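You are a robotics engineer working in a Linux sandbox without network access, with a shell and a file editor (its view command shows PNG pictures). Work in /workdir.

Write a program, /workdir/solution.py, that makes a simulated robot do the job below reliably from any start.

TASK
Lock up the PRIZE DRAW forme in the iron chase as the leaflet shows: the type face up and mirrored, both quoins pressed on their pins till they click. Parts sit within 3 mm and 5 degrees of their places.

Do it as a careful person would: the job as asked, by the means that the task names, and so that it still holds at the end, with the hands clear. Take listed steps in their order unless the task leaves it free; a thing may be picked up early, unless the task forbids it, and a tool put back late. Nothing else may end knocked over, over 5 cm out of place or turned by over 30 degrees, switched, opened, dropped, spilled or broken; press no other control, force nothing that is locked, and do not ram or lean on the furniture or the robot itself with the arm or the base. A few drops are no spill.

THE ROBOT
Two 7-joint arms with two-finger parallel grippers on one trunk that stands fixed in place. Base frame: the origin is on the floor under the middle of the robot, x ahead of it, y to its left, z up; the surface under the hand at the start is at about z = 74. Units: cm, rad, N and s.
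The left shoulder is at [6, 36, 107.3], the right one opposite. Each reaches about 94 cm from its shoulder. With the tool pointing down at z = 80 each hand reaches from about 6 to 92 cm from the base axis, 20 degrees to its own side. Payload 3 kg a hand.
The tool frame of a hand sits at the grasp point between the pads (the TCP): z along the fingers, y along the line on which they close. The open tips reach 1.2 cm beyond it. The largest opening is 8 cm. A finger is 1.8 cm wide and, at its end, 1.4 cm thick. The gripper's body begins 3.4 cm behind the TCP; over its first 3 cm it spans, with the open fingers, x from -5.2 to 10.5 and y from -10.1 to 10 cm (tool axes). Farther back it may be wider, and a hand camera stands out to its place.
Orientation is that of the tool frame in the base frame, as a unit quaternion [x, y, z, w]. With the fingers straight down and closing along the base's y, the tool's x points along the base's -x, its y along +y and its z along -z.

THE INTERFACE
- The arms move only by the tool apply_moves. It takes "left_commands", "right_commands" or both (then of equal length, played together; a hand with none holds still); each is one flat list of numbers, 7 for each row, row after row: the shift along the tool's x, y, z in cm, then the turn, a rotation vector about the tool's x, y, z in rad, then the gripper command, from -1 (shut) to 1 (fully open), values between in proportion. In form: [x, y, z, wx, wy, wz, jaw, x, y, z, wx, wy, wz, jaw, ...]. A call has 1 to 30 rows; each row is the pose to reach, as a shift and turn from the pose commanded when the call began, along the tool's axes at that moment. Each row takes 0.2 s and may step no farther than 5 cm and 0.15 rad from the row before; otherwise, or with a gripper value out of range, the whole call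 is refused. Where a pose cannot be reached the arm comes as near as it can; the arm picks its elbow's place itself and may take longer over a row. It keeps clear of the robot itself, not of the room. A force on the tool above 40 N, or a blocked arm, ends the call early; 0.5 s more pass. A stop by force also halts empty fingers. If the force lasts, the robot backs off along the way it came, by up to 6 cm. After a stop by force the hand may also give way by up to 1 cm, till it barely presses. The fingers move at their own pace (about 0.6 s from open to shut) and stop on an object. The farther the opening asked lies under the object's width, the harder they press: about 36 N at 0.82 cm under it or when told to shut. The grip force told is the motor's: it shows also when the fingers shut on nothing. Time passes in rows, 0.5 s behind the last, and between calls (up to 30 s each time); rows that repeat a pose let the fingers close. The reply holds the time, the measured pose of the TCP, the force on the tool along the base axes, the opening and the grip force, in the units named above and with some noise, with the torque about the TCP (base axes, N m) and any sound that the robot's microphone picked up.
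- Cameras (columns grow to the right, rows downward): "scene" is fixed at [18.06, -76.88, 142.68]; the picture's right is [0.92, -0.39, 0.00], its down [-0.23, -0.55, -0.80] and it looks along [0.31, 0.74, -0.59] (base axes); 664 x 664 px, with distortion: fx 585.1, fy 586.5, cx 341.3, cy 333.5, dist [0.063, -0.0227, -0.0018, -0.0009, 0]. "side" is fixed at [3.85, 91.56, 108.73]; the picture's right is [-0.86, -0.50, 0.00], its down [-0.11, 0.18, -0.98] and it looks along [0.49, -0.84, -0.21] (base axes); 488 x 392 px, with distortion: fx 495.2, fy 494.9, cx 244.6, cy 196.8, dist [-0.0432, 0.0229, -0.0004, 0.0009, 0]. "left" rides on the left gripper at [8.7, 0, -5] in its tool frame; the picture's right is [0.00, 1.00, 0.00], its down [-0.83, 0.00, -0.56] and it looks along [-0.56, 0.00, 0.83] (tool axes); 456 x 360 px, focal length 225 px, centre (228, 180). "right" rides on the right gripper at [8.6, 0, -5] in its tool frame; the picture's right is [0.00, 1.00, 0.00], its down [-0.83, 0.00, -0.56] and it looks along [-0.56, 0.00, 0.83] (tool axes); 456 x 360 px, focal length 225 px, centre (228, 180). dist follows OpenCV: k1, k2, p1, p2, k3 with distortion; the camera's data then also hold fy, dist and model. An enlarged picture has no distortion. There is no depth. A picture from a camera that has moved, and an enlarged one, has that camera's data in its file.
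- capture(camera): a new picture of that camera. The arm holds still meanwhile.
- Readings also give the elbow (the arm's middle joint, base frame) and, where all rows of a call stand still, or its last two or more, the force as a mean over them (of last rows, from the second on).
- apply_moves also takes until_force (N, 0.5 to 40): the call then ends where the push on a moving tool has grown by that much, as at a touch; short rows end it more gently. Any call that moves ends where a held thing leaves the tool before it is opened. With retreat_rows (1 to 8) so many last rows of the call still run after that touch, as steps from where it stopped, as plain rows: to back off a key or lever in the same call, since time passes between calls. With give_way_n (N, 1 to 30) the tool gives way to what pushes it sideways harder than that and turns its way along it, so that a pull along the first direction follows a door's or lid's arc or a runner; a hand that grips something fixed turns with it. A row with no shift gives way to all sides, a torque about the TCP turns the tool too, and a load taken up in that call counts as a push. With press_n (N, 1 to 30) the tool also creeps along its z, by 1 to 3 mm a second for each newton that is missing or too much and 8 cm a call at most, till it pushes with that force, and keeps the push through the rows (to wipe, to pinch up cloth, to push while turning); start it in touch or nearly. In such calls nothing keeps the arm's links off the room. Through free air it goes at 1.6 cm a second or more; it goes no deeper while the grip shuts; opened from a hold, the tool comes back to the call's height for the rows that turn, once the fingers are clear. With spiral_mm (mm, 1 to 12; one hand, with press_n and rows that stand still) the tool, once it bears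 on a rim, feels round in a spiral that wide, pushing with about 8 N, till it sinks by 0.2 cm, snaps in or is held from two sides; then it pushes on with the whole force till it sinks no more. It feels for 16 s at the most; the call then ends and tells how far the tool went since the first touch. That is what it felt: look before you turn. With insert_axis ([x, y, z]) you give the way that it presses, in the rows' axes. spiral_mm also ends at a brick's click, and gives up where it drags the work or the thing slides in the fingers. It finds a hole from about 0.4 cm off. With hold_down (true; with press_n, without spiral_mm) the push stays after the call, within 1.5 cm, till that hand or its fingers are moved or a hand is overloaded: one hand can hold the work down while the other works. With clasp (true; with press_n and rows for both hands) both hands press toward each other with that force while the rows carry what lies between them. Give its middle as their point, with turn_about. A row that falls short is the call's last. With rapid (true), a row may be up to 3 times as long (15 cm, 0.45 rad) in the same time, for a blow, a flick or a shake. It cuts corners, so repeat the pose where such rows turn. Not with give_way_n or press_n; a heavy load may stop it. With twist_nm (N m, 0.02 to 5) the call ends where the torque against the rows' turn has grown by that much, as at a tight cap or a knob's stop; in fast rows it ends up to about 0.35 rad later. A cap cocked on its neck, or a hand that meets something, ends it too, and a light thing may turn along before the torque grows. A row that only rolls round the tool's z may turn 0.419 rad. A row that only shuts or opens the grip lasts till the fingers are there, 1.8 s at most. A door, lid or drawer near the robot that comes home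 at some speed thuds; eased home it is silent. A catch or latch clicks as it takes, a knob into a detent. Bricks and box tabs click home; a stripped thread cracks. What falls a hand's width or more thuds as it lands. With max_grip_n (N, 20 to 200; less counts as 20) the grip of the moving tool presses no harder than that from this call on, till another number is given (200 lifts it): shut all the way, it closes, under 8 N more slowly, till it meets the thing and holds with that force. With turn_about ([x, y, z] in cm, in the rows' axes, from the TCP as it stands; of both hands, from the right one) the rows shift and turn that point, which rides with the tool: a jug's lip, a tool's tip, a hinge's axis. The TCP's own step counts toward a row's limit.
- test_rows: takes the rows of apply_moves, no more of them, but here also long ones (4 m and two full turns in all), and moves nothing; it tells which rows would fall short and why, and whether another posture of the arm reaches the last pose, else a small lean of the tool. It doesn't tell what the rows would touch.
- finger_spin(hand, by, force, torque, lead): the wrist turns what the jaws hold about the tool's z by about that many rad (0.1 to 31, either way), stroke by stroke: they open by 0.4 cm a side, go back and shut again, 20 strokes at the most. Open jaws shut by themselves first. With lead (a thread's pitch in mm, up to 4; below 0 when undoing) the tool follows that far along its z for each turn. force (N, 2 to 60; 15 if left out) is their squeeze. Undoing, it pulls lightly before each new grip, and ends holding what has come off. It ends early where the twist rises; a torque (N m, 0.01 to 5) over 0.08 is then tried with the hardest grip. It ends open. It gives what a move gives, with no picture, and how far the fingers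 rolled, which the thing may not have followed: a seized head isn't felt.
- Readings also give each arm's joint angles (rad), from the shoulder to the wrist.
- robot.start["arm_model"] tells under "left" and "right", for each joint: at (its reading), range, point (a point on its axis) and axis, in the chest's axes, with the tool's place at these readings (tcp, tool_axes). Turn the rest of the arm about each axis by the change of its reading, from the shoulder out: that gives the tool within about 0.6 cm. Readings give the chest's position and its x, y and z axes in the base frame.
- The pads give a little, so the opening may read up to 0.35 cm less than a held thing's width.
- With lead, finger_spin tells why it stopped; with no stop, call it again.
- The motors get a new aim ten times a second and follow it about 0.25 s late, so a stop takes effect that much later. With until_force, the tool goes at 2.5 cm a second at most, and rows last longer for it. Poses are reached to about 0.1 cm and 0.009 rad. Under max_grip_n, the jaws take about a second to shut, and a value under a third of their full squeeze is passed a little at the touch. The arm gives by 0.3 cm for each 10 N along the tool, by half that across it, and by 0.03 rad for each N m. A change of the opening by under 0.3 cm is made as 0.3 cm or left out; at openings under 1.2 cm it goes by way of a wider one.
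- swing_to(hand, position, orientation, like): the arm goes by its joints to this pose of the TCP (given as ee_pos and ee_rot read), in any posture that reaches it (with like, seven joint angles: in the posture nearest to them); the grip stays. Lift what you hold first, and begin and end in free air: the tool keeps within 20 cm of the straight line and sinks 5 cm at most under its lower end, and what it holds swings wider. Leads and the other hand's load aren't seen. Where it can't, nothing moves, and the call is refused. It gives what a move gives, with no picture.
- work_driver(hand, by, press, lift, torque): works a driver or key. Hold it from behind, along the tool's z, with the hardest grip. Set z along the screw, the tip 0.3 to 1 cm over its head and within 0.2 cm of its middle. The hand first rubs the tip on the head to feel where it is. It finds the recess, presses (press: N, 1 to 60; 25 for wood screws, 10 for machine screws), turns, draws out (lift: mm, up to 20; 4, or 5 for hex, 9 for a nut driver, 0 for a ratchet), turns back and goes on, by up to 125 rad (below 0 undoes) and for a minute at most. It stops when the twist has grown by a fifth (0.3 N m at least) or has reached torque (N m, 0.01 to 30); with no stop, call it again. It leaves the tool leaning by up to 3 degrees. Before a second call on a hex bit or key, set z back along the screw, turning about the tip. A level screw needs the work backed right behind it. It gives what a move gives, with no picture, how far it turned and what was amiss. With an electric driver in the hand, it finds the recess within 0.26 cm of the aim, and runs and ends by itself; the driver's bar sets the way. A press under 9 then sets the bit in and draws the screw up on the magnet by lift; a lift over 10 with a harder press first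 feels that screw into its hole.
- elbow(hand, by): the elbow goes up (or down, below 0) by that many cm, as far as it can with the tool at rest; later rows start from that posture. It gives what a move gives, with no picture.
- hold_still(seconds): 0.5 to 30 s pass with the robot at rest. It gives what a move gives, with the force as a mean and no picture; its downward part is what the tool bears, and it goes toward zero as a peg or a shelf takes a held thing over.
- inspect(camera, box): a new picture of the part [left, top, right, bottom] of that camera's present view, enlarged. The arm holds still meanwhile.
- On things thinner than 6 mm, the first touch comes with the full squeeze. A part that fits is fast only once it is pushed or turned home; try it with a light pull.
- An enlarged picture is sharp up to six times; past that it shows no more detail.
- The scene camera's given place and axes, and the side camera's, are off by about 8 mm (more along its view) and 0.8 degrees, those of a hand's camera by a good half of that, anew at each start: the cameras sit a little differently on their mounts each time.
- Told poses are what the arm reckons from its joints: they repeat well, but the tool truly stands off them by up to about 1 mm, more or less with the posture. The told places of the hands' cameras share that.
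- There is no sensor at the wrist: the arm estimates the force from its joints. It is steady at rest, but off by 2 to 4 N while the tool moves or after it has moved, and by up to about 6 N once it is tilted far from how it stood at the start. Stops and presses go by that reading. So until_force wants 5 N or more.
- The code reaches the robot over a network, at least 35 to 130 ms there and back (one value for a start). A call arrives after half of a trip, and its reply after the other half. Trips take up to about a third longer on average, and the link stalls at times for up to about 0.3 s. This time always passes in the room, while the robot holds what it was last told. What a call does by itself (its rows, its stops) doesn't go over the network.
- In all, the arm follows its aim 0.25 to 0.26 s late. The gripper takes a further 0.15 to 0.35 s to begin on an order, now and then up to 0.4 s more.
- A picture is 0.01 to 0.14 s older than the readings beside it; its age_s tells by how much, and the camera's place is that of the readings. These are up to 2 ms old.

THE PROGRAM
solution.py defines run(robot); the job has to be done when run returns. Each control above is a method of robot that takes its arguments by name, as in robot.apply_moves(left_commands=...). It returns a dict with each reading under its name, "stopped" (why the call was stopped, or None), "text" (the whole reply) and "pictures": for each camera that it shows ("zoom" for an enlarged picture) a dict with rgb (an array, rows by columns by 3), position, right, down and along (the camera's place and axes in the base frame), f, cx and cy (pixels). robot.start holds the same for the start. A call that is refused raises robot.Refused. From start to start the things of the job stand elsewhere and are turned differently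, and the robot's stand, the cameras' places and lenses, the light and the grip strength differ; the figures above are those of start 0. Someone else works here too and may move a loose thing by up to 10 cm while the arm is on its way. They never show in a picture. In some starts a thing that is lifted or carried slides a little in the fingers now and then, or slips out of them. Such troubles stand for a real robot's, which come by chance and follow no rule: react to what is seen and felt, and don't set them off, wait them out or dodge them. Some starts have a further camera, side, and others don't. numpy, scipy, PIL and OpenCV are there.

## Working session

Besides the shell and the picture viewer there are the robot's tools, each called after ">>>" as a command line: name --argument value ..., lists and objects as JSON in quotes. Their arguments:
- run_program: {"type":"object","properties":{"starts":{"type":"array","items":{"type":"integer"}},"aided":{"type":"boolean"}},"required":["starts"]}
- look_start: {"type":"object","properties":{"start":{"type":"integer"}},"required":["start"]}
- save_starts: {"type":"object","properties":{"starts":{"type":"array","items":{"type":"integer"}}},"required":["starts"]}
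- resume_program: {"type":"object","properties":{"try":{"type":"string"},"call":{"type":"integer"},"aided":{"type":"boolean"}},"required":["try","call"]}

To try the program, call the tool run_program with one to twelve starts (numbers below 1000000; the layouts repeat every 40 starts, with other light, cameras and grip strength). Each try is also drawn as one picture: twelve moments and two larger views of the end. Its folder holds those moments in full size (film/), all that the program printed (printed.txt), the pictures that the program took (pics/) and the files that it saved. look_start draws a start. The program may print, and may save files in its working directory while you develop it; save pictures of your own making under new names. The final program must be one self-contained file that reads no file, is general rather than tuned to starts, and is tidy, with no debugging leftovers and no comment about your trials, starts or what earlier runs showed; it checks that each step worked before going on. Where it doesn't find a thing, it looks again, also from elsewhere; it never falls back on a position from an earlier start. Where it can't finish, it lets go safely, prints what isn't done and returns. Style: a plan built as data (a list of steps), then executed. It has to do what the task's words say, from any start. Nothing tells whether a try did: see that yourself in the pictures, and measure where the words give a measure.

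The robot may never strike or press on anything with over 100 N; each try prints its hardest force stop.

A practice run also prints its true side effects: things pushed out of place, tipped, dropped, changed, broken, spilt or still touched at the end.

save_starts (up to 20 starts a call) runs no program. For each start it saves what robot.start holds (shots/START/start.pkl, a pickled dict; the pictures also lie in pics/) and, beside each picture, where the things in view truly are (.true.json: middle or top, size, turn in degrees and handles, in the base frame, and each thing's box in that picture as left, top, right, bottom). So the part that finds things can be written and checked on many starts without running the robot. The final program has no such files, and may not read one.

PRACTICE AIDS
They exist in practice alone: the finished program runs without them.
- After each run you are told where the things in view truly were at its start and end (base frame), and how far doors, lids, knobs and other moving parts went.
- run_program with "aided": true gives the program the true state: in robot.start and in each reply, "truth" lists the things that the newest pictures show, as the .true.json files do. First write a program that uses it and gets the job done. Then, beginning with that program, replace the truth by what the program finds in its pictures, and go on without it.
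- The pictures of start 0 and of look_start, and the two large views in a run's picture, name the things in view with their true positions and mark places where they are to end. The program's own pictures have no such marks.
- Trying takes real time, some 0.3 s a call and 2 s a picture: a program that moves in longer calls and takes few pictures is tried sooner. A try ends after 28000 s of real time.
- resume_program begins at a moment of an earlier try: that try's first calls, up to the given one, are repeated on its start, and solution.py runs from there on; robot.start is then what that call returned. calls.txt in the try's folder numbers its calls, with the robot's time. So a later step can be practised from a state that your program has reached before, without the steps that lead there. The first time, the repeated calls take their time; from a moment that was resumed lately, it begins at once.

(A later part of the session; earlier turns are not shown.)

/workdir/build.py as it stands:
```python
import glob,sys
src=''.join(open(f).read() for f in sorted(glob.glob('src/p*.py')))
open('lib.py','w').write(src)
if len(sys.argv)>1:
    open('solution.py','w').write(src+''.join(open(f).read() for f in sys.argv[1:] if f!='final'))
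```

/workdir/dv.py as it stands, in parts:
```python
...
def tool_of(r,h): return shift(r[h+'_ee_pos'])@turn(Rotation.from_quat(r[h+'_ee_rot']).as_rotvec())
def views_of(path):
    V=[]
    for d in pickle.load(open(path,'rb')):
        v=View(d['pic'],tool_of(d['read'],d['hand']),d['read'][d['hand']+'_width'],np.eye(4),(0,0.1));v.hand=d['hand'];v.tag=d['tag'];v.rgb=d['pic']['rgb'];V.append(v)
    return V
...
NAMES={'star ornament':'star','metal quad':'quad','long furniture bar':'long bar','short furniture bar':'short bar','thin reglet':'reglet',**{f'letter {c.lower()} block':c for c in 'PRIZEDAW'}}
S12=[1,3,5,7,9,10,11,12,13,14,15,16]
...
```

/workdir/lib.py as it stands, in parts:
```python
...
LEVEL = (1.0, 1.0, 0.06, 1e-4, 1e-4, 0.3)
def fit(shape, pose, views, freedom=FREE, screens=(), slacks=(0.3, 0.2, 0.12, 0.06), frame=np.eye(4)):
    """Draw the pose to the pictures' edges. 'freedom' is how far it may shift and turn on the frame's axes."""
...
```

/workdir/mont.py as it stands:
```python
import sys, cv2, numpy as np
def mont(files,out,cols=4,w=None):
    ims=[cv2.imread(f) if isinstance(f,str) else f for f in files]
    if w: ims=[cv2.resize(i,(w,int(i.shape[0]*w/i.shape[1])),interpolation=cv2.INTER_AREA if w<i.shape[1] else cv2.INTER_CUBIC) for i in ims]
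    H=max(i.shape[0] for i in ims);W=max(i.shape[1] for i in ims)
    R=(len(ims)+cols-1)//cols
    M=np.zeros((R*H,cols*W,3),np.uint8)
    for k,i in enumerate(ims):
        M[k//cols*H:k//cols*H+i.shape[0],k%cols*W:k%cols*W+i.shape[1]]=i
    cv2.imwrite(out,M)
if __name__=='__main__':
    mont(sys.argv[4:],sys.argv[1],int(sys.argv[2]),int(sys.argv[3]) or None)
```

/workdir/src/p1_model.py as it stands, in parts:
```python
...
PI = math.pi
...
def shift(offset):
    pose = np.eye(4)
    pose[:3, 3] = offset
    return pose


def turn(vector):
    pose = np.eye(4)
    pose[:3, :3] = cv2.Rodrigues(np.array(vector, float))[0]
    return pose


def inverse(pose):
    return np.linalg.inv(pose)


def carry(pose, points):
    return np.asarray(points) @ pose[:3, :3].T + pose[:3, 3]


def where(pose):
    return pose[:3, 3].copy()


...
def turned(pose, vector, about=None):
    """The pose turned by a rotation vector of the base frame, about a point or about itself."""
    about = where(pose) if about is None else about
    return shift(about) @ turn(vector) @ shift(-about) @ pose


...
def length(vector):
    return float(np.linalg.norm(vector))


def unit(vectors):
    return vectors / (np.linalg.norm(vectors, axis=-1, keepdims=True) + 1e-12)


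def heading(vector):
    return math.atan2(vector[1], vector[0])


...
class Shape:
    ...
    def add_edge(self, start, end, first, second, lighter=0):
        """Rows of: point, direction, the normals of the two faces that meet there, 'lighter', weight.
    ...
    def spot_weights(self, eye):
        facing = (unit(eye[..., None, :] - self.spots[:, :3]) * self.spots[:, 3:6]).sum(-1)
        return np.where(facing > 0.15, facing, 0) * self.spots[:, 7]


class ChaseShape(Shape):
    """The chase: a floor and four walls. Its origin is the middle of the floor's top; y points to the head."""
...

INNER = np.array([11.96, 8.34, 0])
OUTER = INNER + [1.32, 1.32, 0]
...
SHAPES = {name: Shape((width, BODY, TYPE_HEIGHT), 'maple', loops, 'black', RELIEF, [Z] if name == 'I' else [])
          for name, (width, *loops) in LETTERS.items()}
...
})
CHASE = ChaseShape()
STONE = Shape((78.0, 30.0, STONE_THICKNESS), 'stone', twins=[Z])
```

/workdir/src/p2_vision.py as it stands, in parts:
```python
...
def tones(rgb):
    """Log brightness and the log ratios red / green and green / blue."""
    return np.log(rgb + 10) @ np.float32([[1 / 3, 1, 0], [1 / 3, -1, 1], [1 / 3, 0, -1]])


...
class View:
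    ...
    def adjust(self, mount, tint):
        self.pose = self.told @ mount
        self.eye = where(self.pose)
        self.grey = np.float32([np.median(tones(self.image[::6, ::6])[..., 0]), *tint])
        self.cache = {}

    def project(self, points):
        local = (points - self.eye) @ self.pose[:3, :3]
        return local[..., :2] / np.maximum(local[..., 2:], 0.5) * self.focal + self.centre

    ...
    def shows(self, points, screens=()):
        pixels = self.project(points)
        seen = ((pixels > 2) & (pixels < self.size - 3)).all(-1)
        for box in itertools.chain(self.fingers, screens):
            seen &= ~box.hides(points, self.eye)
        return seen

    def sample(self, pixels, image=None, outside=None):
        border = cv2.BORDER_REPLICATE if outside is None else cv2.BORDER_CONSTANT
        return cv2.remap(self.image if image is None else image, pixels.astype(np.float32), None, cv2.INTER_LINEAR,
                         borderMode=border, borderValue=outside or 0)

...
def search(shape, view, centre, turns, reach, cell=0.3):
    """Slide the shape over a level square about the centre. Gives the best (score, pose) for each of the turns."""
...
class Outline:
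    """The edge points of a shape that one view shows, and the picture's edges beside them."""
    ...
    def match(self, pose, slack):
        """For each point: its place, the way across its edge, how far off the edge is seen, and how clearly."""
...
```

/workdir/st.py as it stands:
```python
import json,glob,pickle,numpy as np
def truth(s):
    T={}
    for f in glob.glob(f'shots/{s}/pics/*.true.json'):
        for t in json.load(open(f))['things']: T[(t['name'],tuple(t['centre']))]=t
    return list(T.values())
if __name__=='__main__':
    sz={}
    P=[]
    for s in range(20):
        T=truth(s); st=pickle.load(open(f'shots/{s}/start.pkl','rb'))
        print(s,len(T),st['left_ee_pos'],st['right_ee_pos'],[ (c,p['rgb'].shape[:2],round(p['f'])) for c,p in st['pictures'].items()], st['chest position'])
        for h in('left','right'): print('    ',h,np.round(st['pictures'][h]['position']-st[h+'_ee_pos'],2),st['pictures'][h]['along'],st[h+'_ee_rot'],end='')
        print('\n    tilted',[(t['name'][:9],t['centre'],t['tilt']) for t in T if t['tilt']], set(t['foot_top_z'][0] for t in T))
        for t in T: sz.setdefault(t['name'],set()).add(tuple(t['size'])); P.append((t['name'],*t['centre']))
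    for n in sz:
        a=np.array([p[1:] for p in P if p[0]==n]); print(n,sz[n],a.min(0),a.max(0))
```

View /workdir/v/a.png

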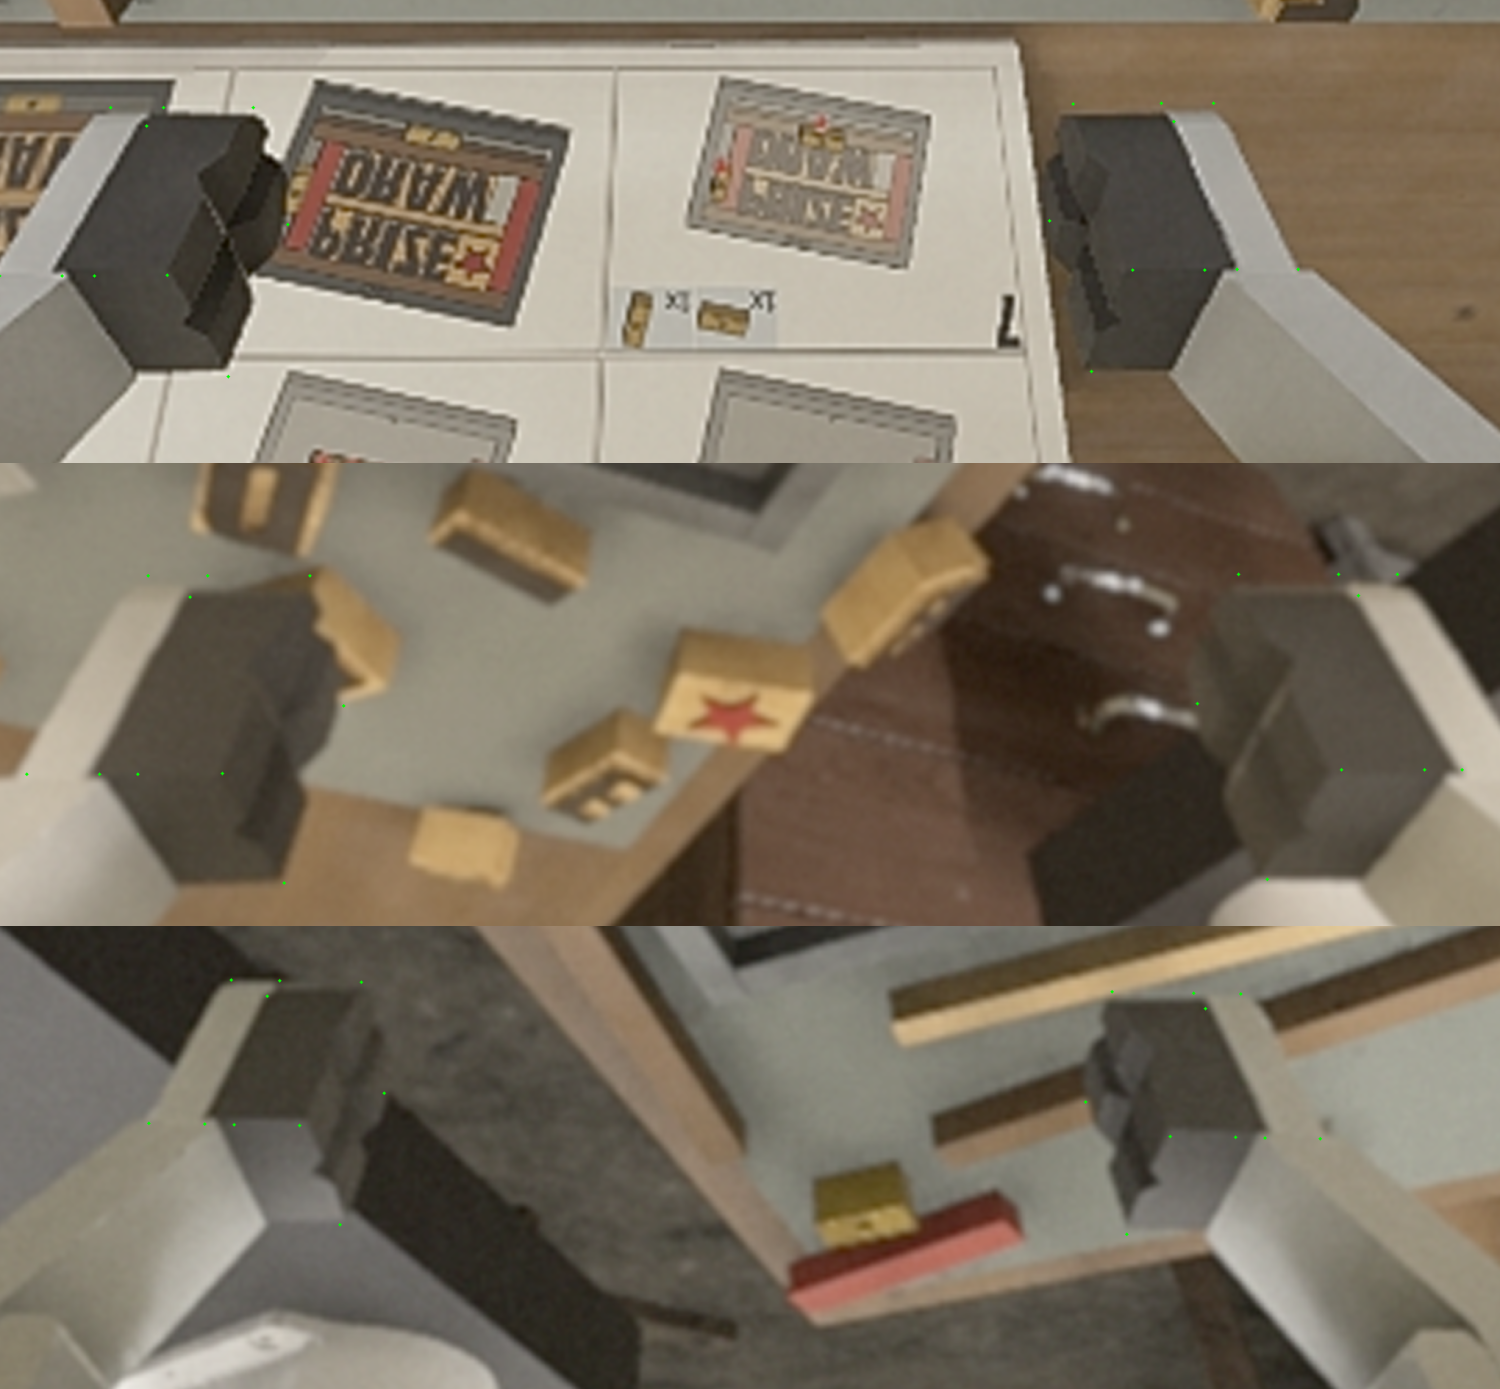

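```bash
cd /workdir && python3 - <<'E'
s=open('src/p1_model.py').read()
s=s.replace('''INNER = np.array''','''class PadShape(Shape):
    """The black pads of the open fingers as the hand's own camera sees them, in the tool's frame."""

    def __init__(self):
        super().__init__((1, 1, 1), 'dark')
        self.edges = self.edges[:0]
        for side in (-1, 1):
            for start, end, first, second in PAD_EDGES:
                ends = np.linspace(start, end, round(length(np.subtract(end, start)) / 0.15)) * [1, side, 1]
                for one, other in zip(ends, ends[1:]):
                    self.add_edge(one, other, first, second * [1, side, 1], 1)

    def edge_weights(self, eye):
        return self.edges[:, 13]


PAD_EDGES = [((0.87, 4.85, -0.45), (0.87, 4.85, 0.8), X, Y), ((-0.6, 4.72, -0.58), (0.65, 4.72, -0.58), -Z, Y),
             ((0.72, 4.15, 1.1), (0.72, 4.75, 1.1), X, Z), ((-0.8, 4.15, -0.52), (-0.8, 4.6, -0.52), -Z, -X)]
INNER = np.array''')
s=s.replace("CHASE = ChaseShape()","CHASE, PADS = ChaseShape(), PadShape()")
open('src/p1_model.py','w').write(s)
s=open('dv.py').read()
s=s.replace('''def views_of(path):
    V=[]
''','''def cam_of(p): return shift(p['position'])@turn(Rotation.from_matrix(np.array([p['right'],p['down'],p['along']],float).T).as_rotvec())
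def views_of(path):
    V=[]
    st=pickle.load(open('shots/%s/start.pkl'%re.search(r'start(\\d+)',path).group(1),'rb'))
    rig={h:inverse(cam_of(st['pictures'][h]))@tool_of(st,h) for h in('left','right')}
''').replace("tool_of(d['read'],d['hand']),","cam_of(d['pic'])@rig[d['hand']],")
open('dv.py','w').write(s)
E
cat > t_cal.py <<'E'
from dv import *
def first(V):
    sc,T=search(CHASE,V[0],np.array([58,6,75.6]),[turn(Z*(a-PI/2)) for a in np.radians(np.arange(-20,21,2))],18,.4)[0]
    return fit(CHASE,T,V[:1],(1,1,1,1e-4,1e-4,.3),slacks=(.4,.3,.15,.08))[1]
def sight(sh,T,v):
    o=Outline(sh,T,v,());P,A,off,cl=o.match(T,.05)
    n=unit(np.cross(o.edges[:,3:6]@T[:3,:3].T,P+A*off[:,None]-v.eye))@v.pose[:3,:3]
    return (v,o.edges[:,:3],n,np.sqrt(cl*o.weights/o.weights.sum()*100),o.edges)
def pads(v):
    f=v.fingers;v.fingers=[]
    sc,T=max((fit(PADS,shift(v.pose[:3,:3]@(np.array(d)*[.5,.5,1]))@v.tool,[v],(1,1,1,.005,.005,.005),slacks=(.3,.2,.1,.05)) for d in itertools.product((-1,0,1),repeat=3)),key=lambda x:x[0])
    s=sight(PADS,T,v);v.fingers=f
    return sc,T,s
OFF=[]
def calib(V,verbose=True):
    t=time.time();F=[];S=[]
    for h in('right','left'):
        vs=[v for v in V if v.hand==h and v.focal<230]
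        if not vs: continue
        r=sorted([pads(v) for v in vs[:3]],key=lambda x:-x[0])
        sc,T,s=r[0];v=s[0];F+=[x[2] for x in r]
        m=inverse(v.told)@v.tool@inverse(T)@v.told
        for v in V:
            if v.hand==h: v.adjust(m,(0,.1))
    T=first(V);M=[]
    for v in V:
        if Outline(CHASE,T,v,()).share<.5: continue
        sc,Tv=fit(CHASE,T,[v],(1,1,1,.02,.02,.02),slacks=(.6,.4,.3,.2,.12,.06));S.append(round(sc,2))
        M.append(sight(CHASE,Tv,v))
    def un(x): return shift(x[:3])@turned(T,Z*x[3]),{h:shift(x[k:k+3])@turn(x[k+3:k+6]) for h,k in(('right',4),('left',10))}
    def res(x,k):
        C,m=un(x)
        return np.concatenate([(carry(inverse(v.told@m[v.hand])@C,P)*n).sum(1)*w/.05 for v,P,n,w,_ in M]+[k*(carry(inverse(v.told@m[v.hand])@v.tool,P)*n).sum(1)*w/.05 for v,P,n,w,_ in F]+[x[4:16]/np.tile([.35,.35,.7]+[.008]*3,2)])
    r0=least_squares(res,np.zeros(16),loss='soft_l1',x_scale='jac',args=(0,))
    r=least_squares(res,r0.x,loss='soft_l1',x_scale='jac',args=(2,))
    row=[]
    for x in(r0.x,r.x):
        C,m=un(x)
        d=np.concatenate([(lambda A:(carry(A,P)*n).sum(1)/-((E[:,9:12]@A[:3,:3].T)*n).sum(1))(inverse(v.told@m[v.hand])@v.tool) for v,P,n,w,E in F]);P=np.vstack([f[1] for f in F])
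        row+=[np.median(d[i]) for i in(P[:,0]>.86,abs(P[:,2]-PAD_EDGES[1][0][2])<1e-6,P[:,2]>.95,P[:,0]<-.65)]
    OFF.append(row)
    if verbose: print(min(S),where(un(r0.x)[0]),where(C),round(heading(C[:3,1]),4),r.x[4:7],r.x[10:13],round(np.median(abs(r.fun))*.05,3),round(time.time()-t,1))
    return C,m
if __name__=='__main__':
    out={}
    for s in [0]+S12:
        V=views_of(f'runs/009_start{s}/D.pkl') if s else [v for v in views_of('runs/005_start0/D.pkl') if v.tag=='chase']
        print(s,end=' ');out[s]=calib(V)
    pickle.dump(out,open('cal.pkl','wb'))
    print(np.median(OFF,0),np.std(OFF,0))
E
python3 build.py && python3 t_cal.py
```

```text
0 0.84 [49.947  4.055 75.564] [49.951  4.055 75.555] 0.0006 [-0.259  0.289  0.235] [0. 0. 0.] 0.011 0.9
1 0.14 [50.012  3.988 75.806] [50.076  3.912 75.708] 0.0021 [-0.    -0.015 -0.218] [0.042 0.329 0.418] 0.027 1.6
3 0.75 [55.073 13.977 75.787] [55.073 13.981 75.59 ] 0.0008 [-0.371 -0.221  0.716] [-0.003  0.117 -0.21 ] 0.023 1.1
5 0.82 [55.009  4.011 75.758] [54.99   4.006 75.668] 0.0022 [0.01 0.42 0.62] [-0.07   0.594  0.339] 0.02 1.0
7 0.15 [49.993  3.987 75.712] [50.003  3.952 75.557] -0.0027 [ 0.306  0.272 -1.283] [0.191 0.035 0.874] 0.022 1.1
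9 0.68 [59.984  4.01  75.654] [59.979  4.007 75.578] 0.0003 [-0.258  0.025  1.079] [ 0.123 -0.193  0.516] 0.017 1.0
10 0.67 [60.022 13.92  75.801] [60.003 13.933 75.587] 0.0019 [ 0.036 -0.164 -0.128] [-0.21  -0.088  0.966] 0.02 1.0
11 0.14 [49.099  3.016 76.001] [49.453  3.234 76.83 ] -0.0089 [-0.26  -0.016 -0.239] [ 0.063 -0.374 -0.829] 0.042 1.1
12 0.02 [65.045  4.07  75.537] [65.114  3.983 75.722] 0.0008 [-0.015  0.647  0.595] [-0.941  0.623  0.02 ] 0.023 1.6
13 0.1 [65.715  3.581 77.302] [65.586  3.626 76.147] -0.006 [-0.568 -0.08  -0.448] [-0.067  0.223  0.466] 0.037 2.0
14 0.7 [60.019 14.023 75.793] [60.005 14.028 75.674] -0.0017 [-0.124  0.415  0.515] [ 0.556 -0.144 -0.039] 0.02 1.8
15 0.79 [69.998  8.883 75.777] [69.991  8.889 75.606] 0.0024 [-0.375  0.032  0.966] [-0.57  -0.05   0.422] 0.023 1.8
16 0.63 [60.067  3.997 75.776] [60.058  3.989 75.66 ] -0.0007 [0.035 0.194 0.943] [ 0.081  0.12  -0.671] 0.017 1.3
[ 0.04   0.137 -0.134  0.231  0.013 -0.008 -0.02   0.039] [0.143 0.599 0.368 0.744 0.023 0.007 0.068 0.058]
```

```bash
cd /workdir && python3 - <<'E'
s=open('src/p1_model.py').read()
s=s.replace('''        self.edges = self.edges[:0]
        for side in (-1, 1):
            for start''','''        self.edges = self.edges[:0]
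        self.spots = np.array([[0.87, y, z, *X, 0, 1] for y in (-4.6, -4.3, 4.3, 4.6) for z in (-0.3, 0.6)])
        for side in (-1, 1):
            for start''').replace("super().__init__((1, 1, 1), 'dark')","super().__init__((1, 1, 1), 'black')")
open('src/p1_model.py','w').write(s)
s=open('t_cal.py').read()
s=s.replace("F+=[x[2] for x in r]","F+=[x[2] for x in r if length(where(inverse(x[2][0].tool)@x[1])-where(inverse(v.tool)@T))<.2];S.append(round(sc,2))").replace("print(min(S),","print(len(F),min(S),")
open('t_cal.py','w').write(s)
E
python3 build.py && python3 t_cal.py
```

```text
0 3 0.84 [49.947  4.055 75.563] [49.952  4.054 75.565] 0.0001 [-0.271  0.294  0.223] [0. 0. 0.] 0.011 0.7
1 6 0.71 [49.974  3.976 75.65 ] [49.987  3.965 75.62 ] -0.002 [-0.019 -0.006 -0.209] [0.007 0.326 0.124] 0.022 1.0
3 6 0.75 [55.073 13.977 75.787] [55.073 13.981 75.649] 0.0014 [-0.374 -0.23   0.713] [ 0.001  0.238 -0.381] 0.019 1.0
5 6 0.82 [55.009  4.011 75.759] [54.989  4.004 75.675] 0.0024 [0.01  0.42  0.619] [-0.088  0.615  0.323] 0.02 1.1
7 6 0.73 [49.932  3.959 75.652] [49.932  3.957 75.599] 0.0016 [ 0.33   0.365 -1.32 ] [-0.064  0.318 -0.779] 0.019 1.0
9 6 0.68 [59.984  4.01  75.655] [59.979  4.009 75.573] -0.0001 [-0.269  0.034  1.091] [ 0.104 -0.179  0.528] 0.018 1.0
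10 6 0.68 [59.99  13.955 75.72 ] [59.988 13.964 75.614] 0.002 [ 0.03  -0.179 -0.129] [-0.228 -0.073  0.978] 0.02 1.0
11 6 0.59 [50.005  3.936 75.714] [50.001  3.939 75.618] -0.0004 [-0.125 -0.239 -0.685] [-0.18  -0.032 -0.97 ] 0.018 1.0
12 6 0.65 [65.072  4.045 75.746] [65.077  4.036 75.65 ] -0.002 [-0.033  0.648  0.605] [-0.423  0.56  -0.104] 0.019 1.0
13 5 0.7 [64.979  4.009 75.826] [64.994  4.019 75.64 ] 0.0024 [-0.217  0.279  0.165] [0.02 0.36 0.6 ] 0.024 1.3
14 6 0.7 [60.019 14.023 75.794] [60.004 14.025 75.669] -0.0016 [-0.12   0.44   0.548] [ 0.556 -0.143 -0.038] 0.02 1.1
15 6 0.79 [69.998  8.883 75.777] [69.989  8.892 75.606] 0.0021 [-0.376  0.031  0.966] [-0.589 -0.027  0.435] 0.023 1.0
16 6 0.62 [60.067  3.997 75.775] [60.056  3.988 75.656] -0.0006 [0.041 0.195 0.95 ] [ 0.051  0.135 -0.666] 0.018 1.1
[ 0.058  0.103 -0.106  0.23   0.019 -0.011 -0.018  0.033] [0.022 0.072 0.08  0.134 0.003 0.002 0.006 0.009]
```

```bash
cd /workdir && sed -i 's/0.87, 4.85,/0.87, 4.87,/g; s/4.72, -0.58/4.71, -0.58/g; s/4.15, 1.1), (0.72, 4.75, 1.1)/4.15, 1.08), (0.72, 4.75, 1.08)/; s/(-0.8, 4.15, -0.52), (-0.8, 4.6, -0.52)/(-0.83, 4.15, -0.52), (-0.83, 4.6, -0.52)/' src/p1_model.py && python3 build.py && python3 t_cal.py | tail -1 && cat >> dv.py <<'E'
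def load(s):
    C,m=pickle.load(open('cal.pkl','rb'))[s]
    V=views_of(f'runs/009_start{s}/D.pkl' if s else 'runs/005_start0/D.pkl')
    P=carry(C,[(x,y,0) for x in range(-9,10,2) for y in range(-5,6,2)])
    for h in m:
        vs=[v for v in V if v.hand==h]
        if not vs: continue
        t=np.median(np.vstack([tones(v.sample(v.project(P)[None])[0])[v.shows(P)] for v in vs]),0)[1:]
        for v in vs: v.adjust(m[h],t)
    return C,V
def true_parts(s):
    return [(NAMES[t['name']],shift(t['centre'])@turn(Z*np.radians(t['turn'])),t['tilt']) for t in truth(s)]
E
python3 -c "
from st import *
print(truth(1)[0])"
cat > t1.py <<'E'
from dv import *
from collections import defaultdict
S=defaultdict(list)
for s in S12:
    C,V=load(s)
    V=[v for v in V if v.focal>300]
    for n,T,tilt in true_parts(s):
        if tilt: continue
        sh=SHAPES[n]
        for v in V:
            if Outline(sh,T,v,()).share<.5: continue
            sc,Tf=fit(sh,T,[v],LEVEL)
            P=carry(Tf,sh.spots[:,:3]);w=(sh.spot_weights(carry(inverse(Tf),v.eye))>.3*sh.spots[:,7])&v.shows(P)
            c=tones(v.sample(v.project(P)[None])[0])-v.grey
            for key,i in((sh.stuff,(sh.spots[:,6]==0)&(sh.spots[:,5]>0)),(sh.stuff+' side',sh.spots[:,5]==0),(str(sh.ink)+' ink',sh.spots[:,6]>0)):
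                if (i&w).sum()>2: S[key].append(np.median(c[i&w],0))
            S['err'].append(where(Tf)-where(T));S['score'].append([sc]*3)
    for v in V:
        for key,P in(('slab',[(x,y,-.4) for x in range(-37,38,2) for y in range(-13,15,2)]),('table',[(x,y,-1.6) for x in(-42,-41,41,42) for y in range(-13,15,2)]+[(x,-15.9,-1.6) for x in range(-37,38,2)])):
            P=carry(C,P);i=v.shows(P)
            if i.sum()>8: S[key].append(np.median((tones(v.sample(v.project(P)[None])[0])-v.grey)[i],0))
for k in sorted(S): print(f'{k:12}',len(S[k]),*[np.percentile(np.array(S[k])[:,j],[1,10,50,90,99]).round(2) for j in range(3)])
E
python3 t1.py
```

```text
[ 0.039  0.114 -0.083  0.216  0.005  0.001  0.003  0.003] [0.023 0.073 0.076 0.136 0.002 0.002 0.005 0.007]
{'name': 'letter p block', 'centre': [65.2, 19.1, 76.4], 'size': [3.1, 5.1, 2.3], 'yaw': -179.0, 'tilt': 0, 'foot_top_z': [75.2, 77.5], 'box': [35, 207, 77, 228]}Traceback (most recent call last):
  File "/workdir/t1.py", line 7, in <module>
    for n,T,tilt in true_parts(s):
                    ~~~~~~~~~~^^^
  File "/workdir/dv.py", line 44, in true_parts
    return [(NAMES[t['name']],shift(t['centre'])@turn(Z*np.radians(t['turn'])),t['tilt']) for t in truth(s)]
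                                                                   ~^^^^^^^^
KeyError: 'turn'
```

```bash
cd /workdir && sed -i "s/t\['turn'\]/t['yaw']/" dv.py && python3 t1.py
```

```text
black ink    145 [-0.63 -0.43 -0.16  0.08  0.33] [0.02 0.04 0.06 0.1  0.12] [-0.04 -0.02  0.01  0.07  0.12]
brown        69 [-0.05  0.01  0.07  0.16  0.19] [0.14 0.14 0.16 0.19 0.2 ] [0.1  0.11 0.13 0.19 0.21]
brown side   1 [-0.76 -0.76 -0.76 -0.76 -0.76] [0.22 0.22 0.22 0.22 0.22] [0.28 0.28 0.28 0.28 0.28]
err          318 [-0.18 -0.1   0.01  0.11  0.19] [-0.21 -0.1  -0.01  0.07  0.12] [-0.03 -0.02 -0.01 -0.    0.  ]
maple        154 [0.06 0.19 0.4  0.55 0.65] [0.08 0.12 0.16 0.18 0.2 ] [0.17 0.21 0.28 0.34 0.38]
maple side   18 [-0.82 -0.44 -0.18  0.03  0.09] [0.18 0.19 0.2  0.22 0.23] [0.35 0.36 0.38 0.39 0.4 ]
metal        20 [0.3  0.36 0.54 0.91 0.98] [-0.05 -0.03 -0.    0.    0.01] [-0.07 -0.07 -0.01  0.    0.01]
metal side   7 [-0.42 -0.34 -0.15 -0.07 -0.06] [-0.01 -0.01 -0.01  0.02  0.03] [0.   0.01 0.04 0.08 0.12]
red          29 [0.02 0.05 0.16 0.21 0.26] [0.42 0.46 0.52 0.65 0.67] [0.02 0.02 0.03 0.08 0.1 ]
red ink      33 [-0.29 -0.16  0.03  0.25  0.32] [0.52 0.54 0.58 0.65 0.8 ] [-0.03 -0.01 -0.01  0.01  0.06]
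red side     1 [-0.92 -0.92 -0.92 -0.92 -0.92] [0.55 0.55 0.55 0.55 0.55] [0.18 0.18 0.18 0.18 0.18]
score        318 [0.26 0.48 0.63 0.8  0.92] [0.26 0.48 0.63 0.8  0.92] [0.26 0.48 0.63 0.8  0.92]
slab         108 [0.02 0.03 0.11 0.2  0.27] [-0.03 -0.03 -0.01 -0.01 -0.  ] [-0.    0.    0.01  0.04  0.04]
table        84 [-0.54 -0.22 -0.03  0.09  0.14] [0.13 0.14 0.17 0.18 0.22] [0.08 0.09 0.14 0.2  0.27]
```

```bash
cd /workdir && cat > t1.py <<'E'
from dv import *
ims=[]
for s in S12:
    C,V=load(s);r=[]
    for ax,c,rng,z,ch in((0,-39,range(-12,14),-.4,1),(0,39,range(-12,14),-.4,1),(1,-14.3,range(-36,36,2),-.4,1),(1,16.3,range(-36,36,2),-.4,1),(1,-17.2,range(-36,36,2),-1.6,0),(0,43.6,range(-12,14),-1.6,0)):
        o=np.arange(-1.5,1.5,.02);e=[]
        for v in V:
            for t in rng:
                P=np.zeros((len(o),3));P[:,ax]=c+o;P[:,1-ax]=t;P[:,2]=z;P=carry(C,P)
                if v.focal>300 and v.shows(P).all():
                    g=np.convolve(tones(v.sample(v.project(P)[None])[0])[:,ch],[1]*4+[0]+[-1]*4,'valid');e.append(c+o[4:-4][abs(g).argmax()])
        r.append(np.median(e))
    print(s,np.round(r,2))
    ims.append(V[0].rgb[...,::-1])
mont(ims,'v/a.png',4,456)
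E
python3 t1.py
```

```text
1 [-39.06  39.   -14.2   16.64 -17.56  43.86]
3 [-38.98  38.92 -14.27  16.62 -17.5   43.8 ]
5 [-38.88  38.88 -14.18  16.68 -17.5   43.74]
7 [-39.02  38.96 -14.24  16.6  -17.6   43.82]
9 [-39.    39.   -14.24  16.64 -17.62  43.84]
10 [-39.    38.94 -14.3   16.58 -17.64  43.78]
11 [-39.    38.96 -14.22  16.66 -17.6   43.82]
12 [-38.94  39.   -14.26  16.58 -17.6   43.86]
13 [-38.9   39.   -14.24  16.62 -17.64  43.82]
14 [-38.98  38.92 -14.22  16.66 -17.59  43.8 ]
15 [-39.06  40.06 -14.18  16.62 -17.6   43.9 ]
16 [-38.94  39.04 -14.24  16.6  -17.6   43.9 ]
```

View /workdir/v/a.png

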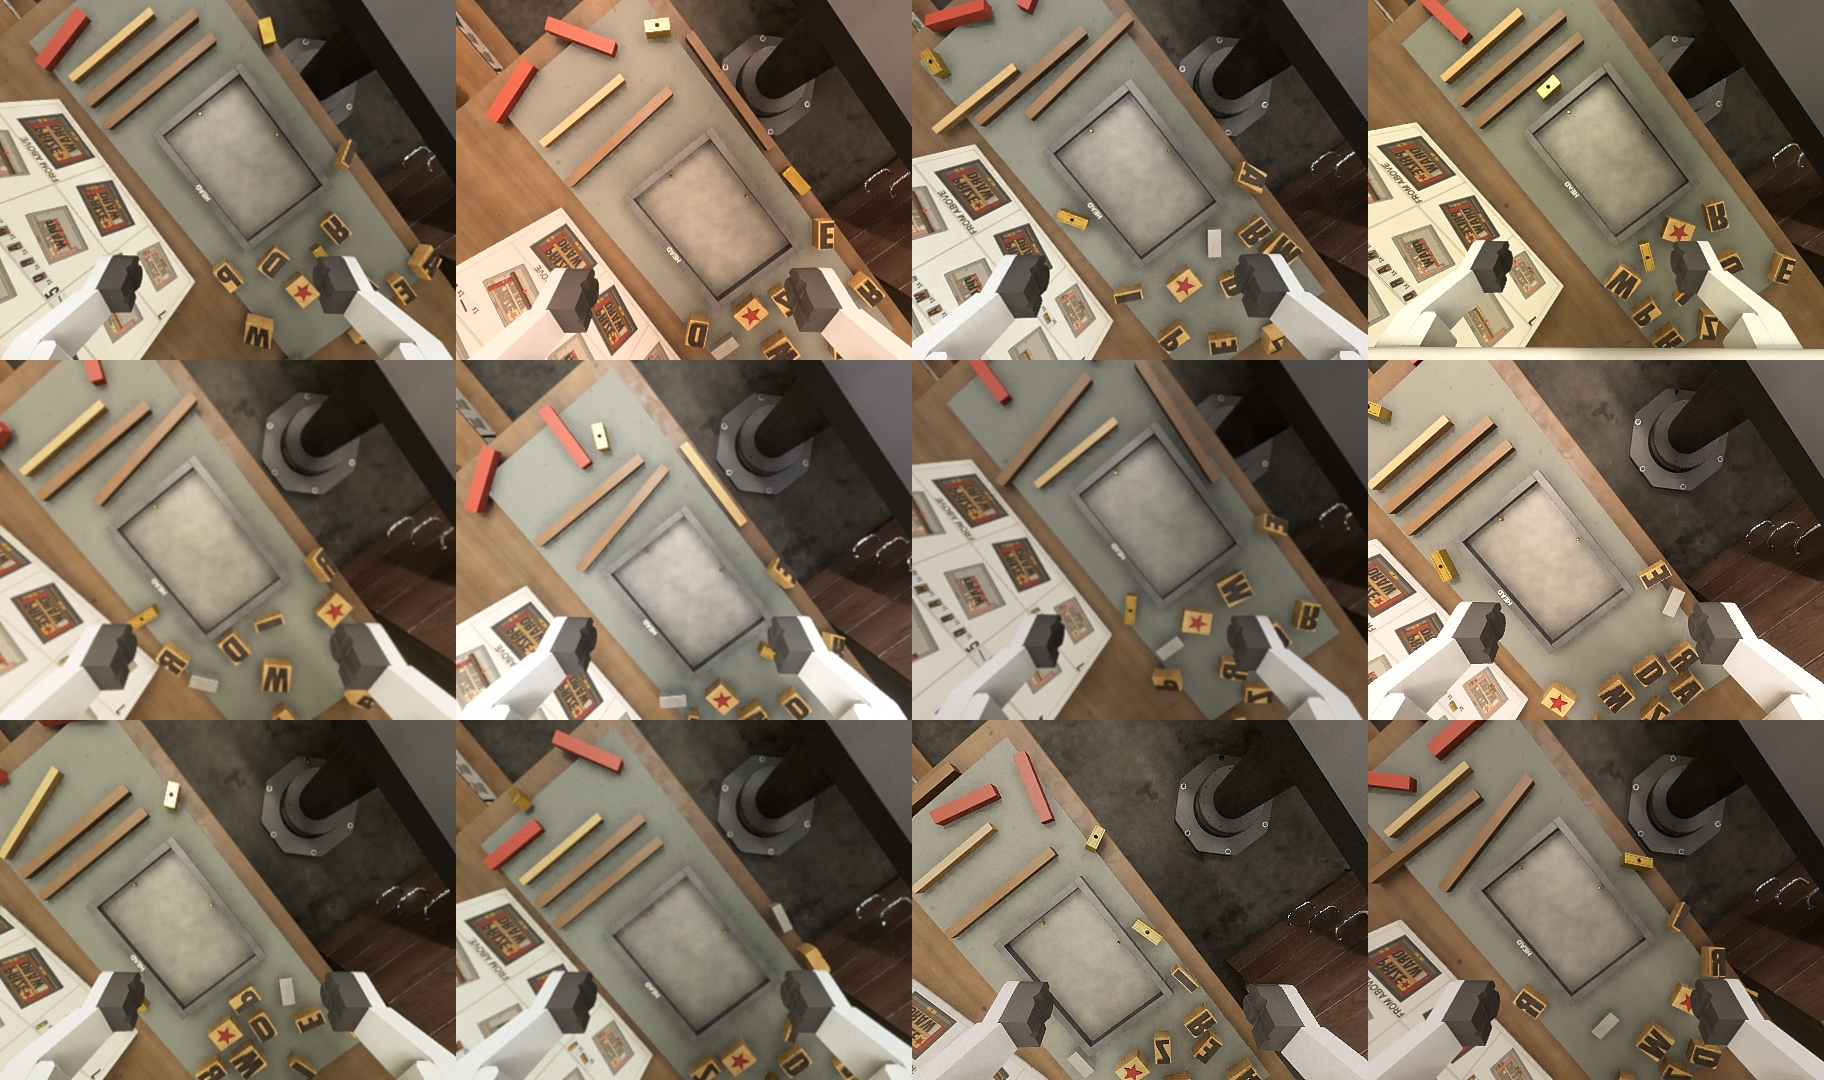

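```bash
cd /workdir && cat > t1.py <<'E'
from dv import *
p=pickle.load(open('shots/0/start.pkl','rb'))['pictures']['scene'];Cm=cam_of(p)
K=np.array([[p['f'],0,p['cx']],[0,p['fy'],p['cy']],[0,0,1]])
uv=cv2.undistortPoints(np.array([[[434,135]],[[571,230]],[[475,362]]],float),K,np.array(p['dist']))[:,0]
def res(x):
    T=shift([x[0],x[1],74.2])@turn(Z*(x[2]-PI/2))@turn(X*x[3])
    q=carry(inverse(Cm)@T,[(-x[4],x[5],0),(0,x[5],0),(0,0,0)]);return (q[:,:2]/q[:,2:]-uv).ravel()
print(least_squares(res,[70,-10,0,1,42,30]).x)
C,V=load(1)
mont([V[k].rgb[...,::-1] for k in (6,9,12,15)],'v/a.png',4,456)
E
python3 t1.py
```

```text
[73.473 -9.477 -0.072  1.051 50.77  27.972]
```

```bash
cd /workdir && cat > t1.py <<'E'
from dv import *
ims=[]
for s in S12:
    C,V=load(s)
    x,y=np.meshgrid(np.arange(-45,45,.1),np.arange(40,14,-.1));P=carry(C,np.dstack([x,y,0*x-1.6]))
    im=np.where((x>0)[...,None],V[6].sample(V[6].project(P),outside=1),V[15].sample(V[15].project(P),outside=1)).astype(np.uint8)[...,::-1].copy()
    for k in range(50,900,100): cv2.line(im,(k,240),(k,260),(0,255,0))
    ims.append(im)
mont(ims,'v/a.png',2,900)
E
python3 t1.py
```

```text
(no output)
```

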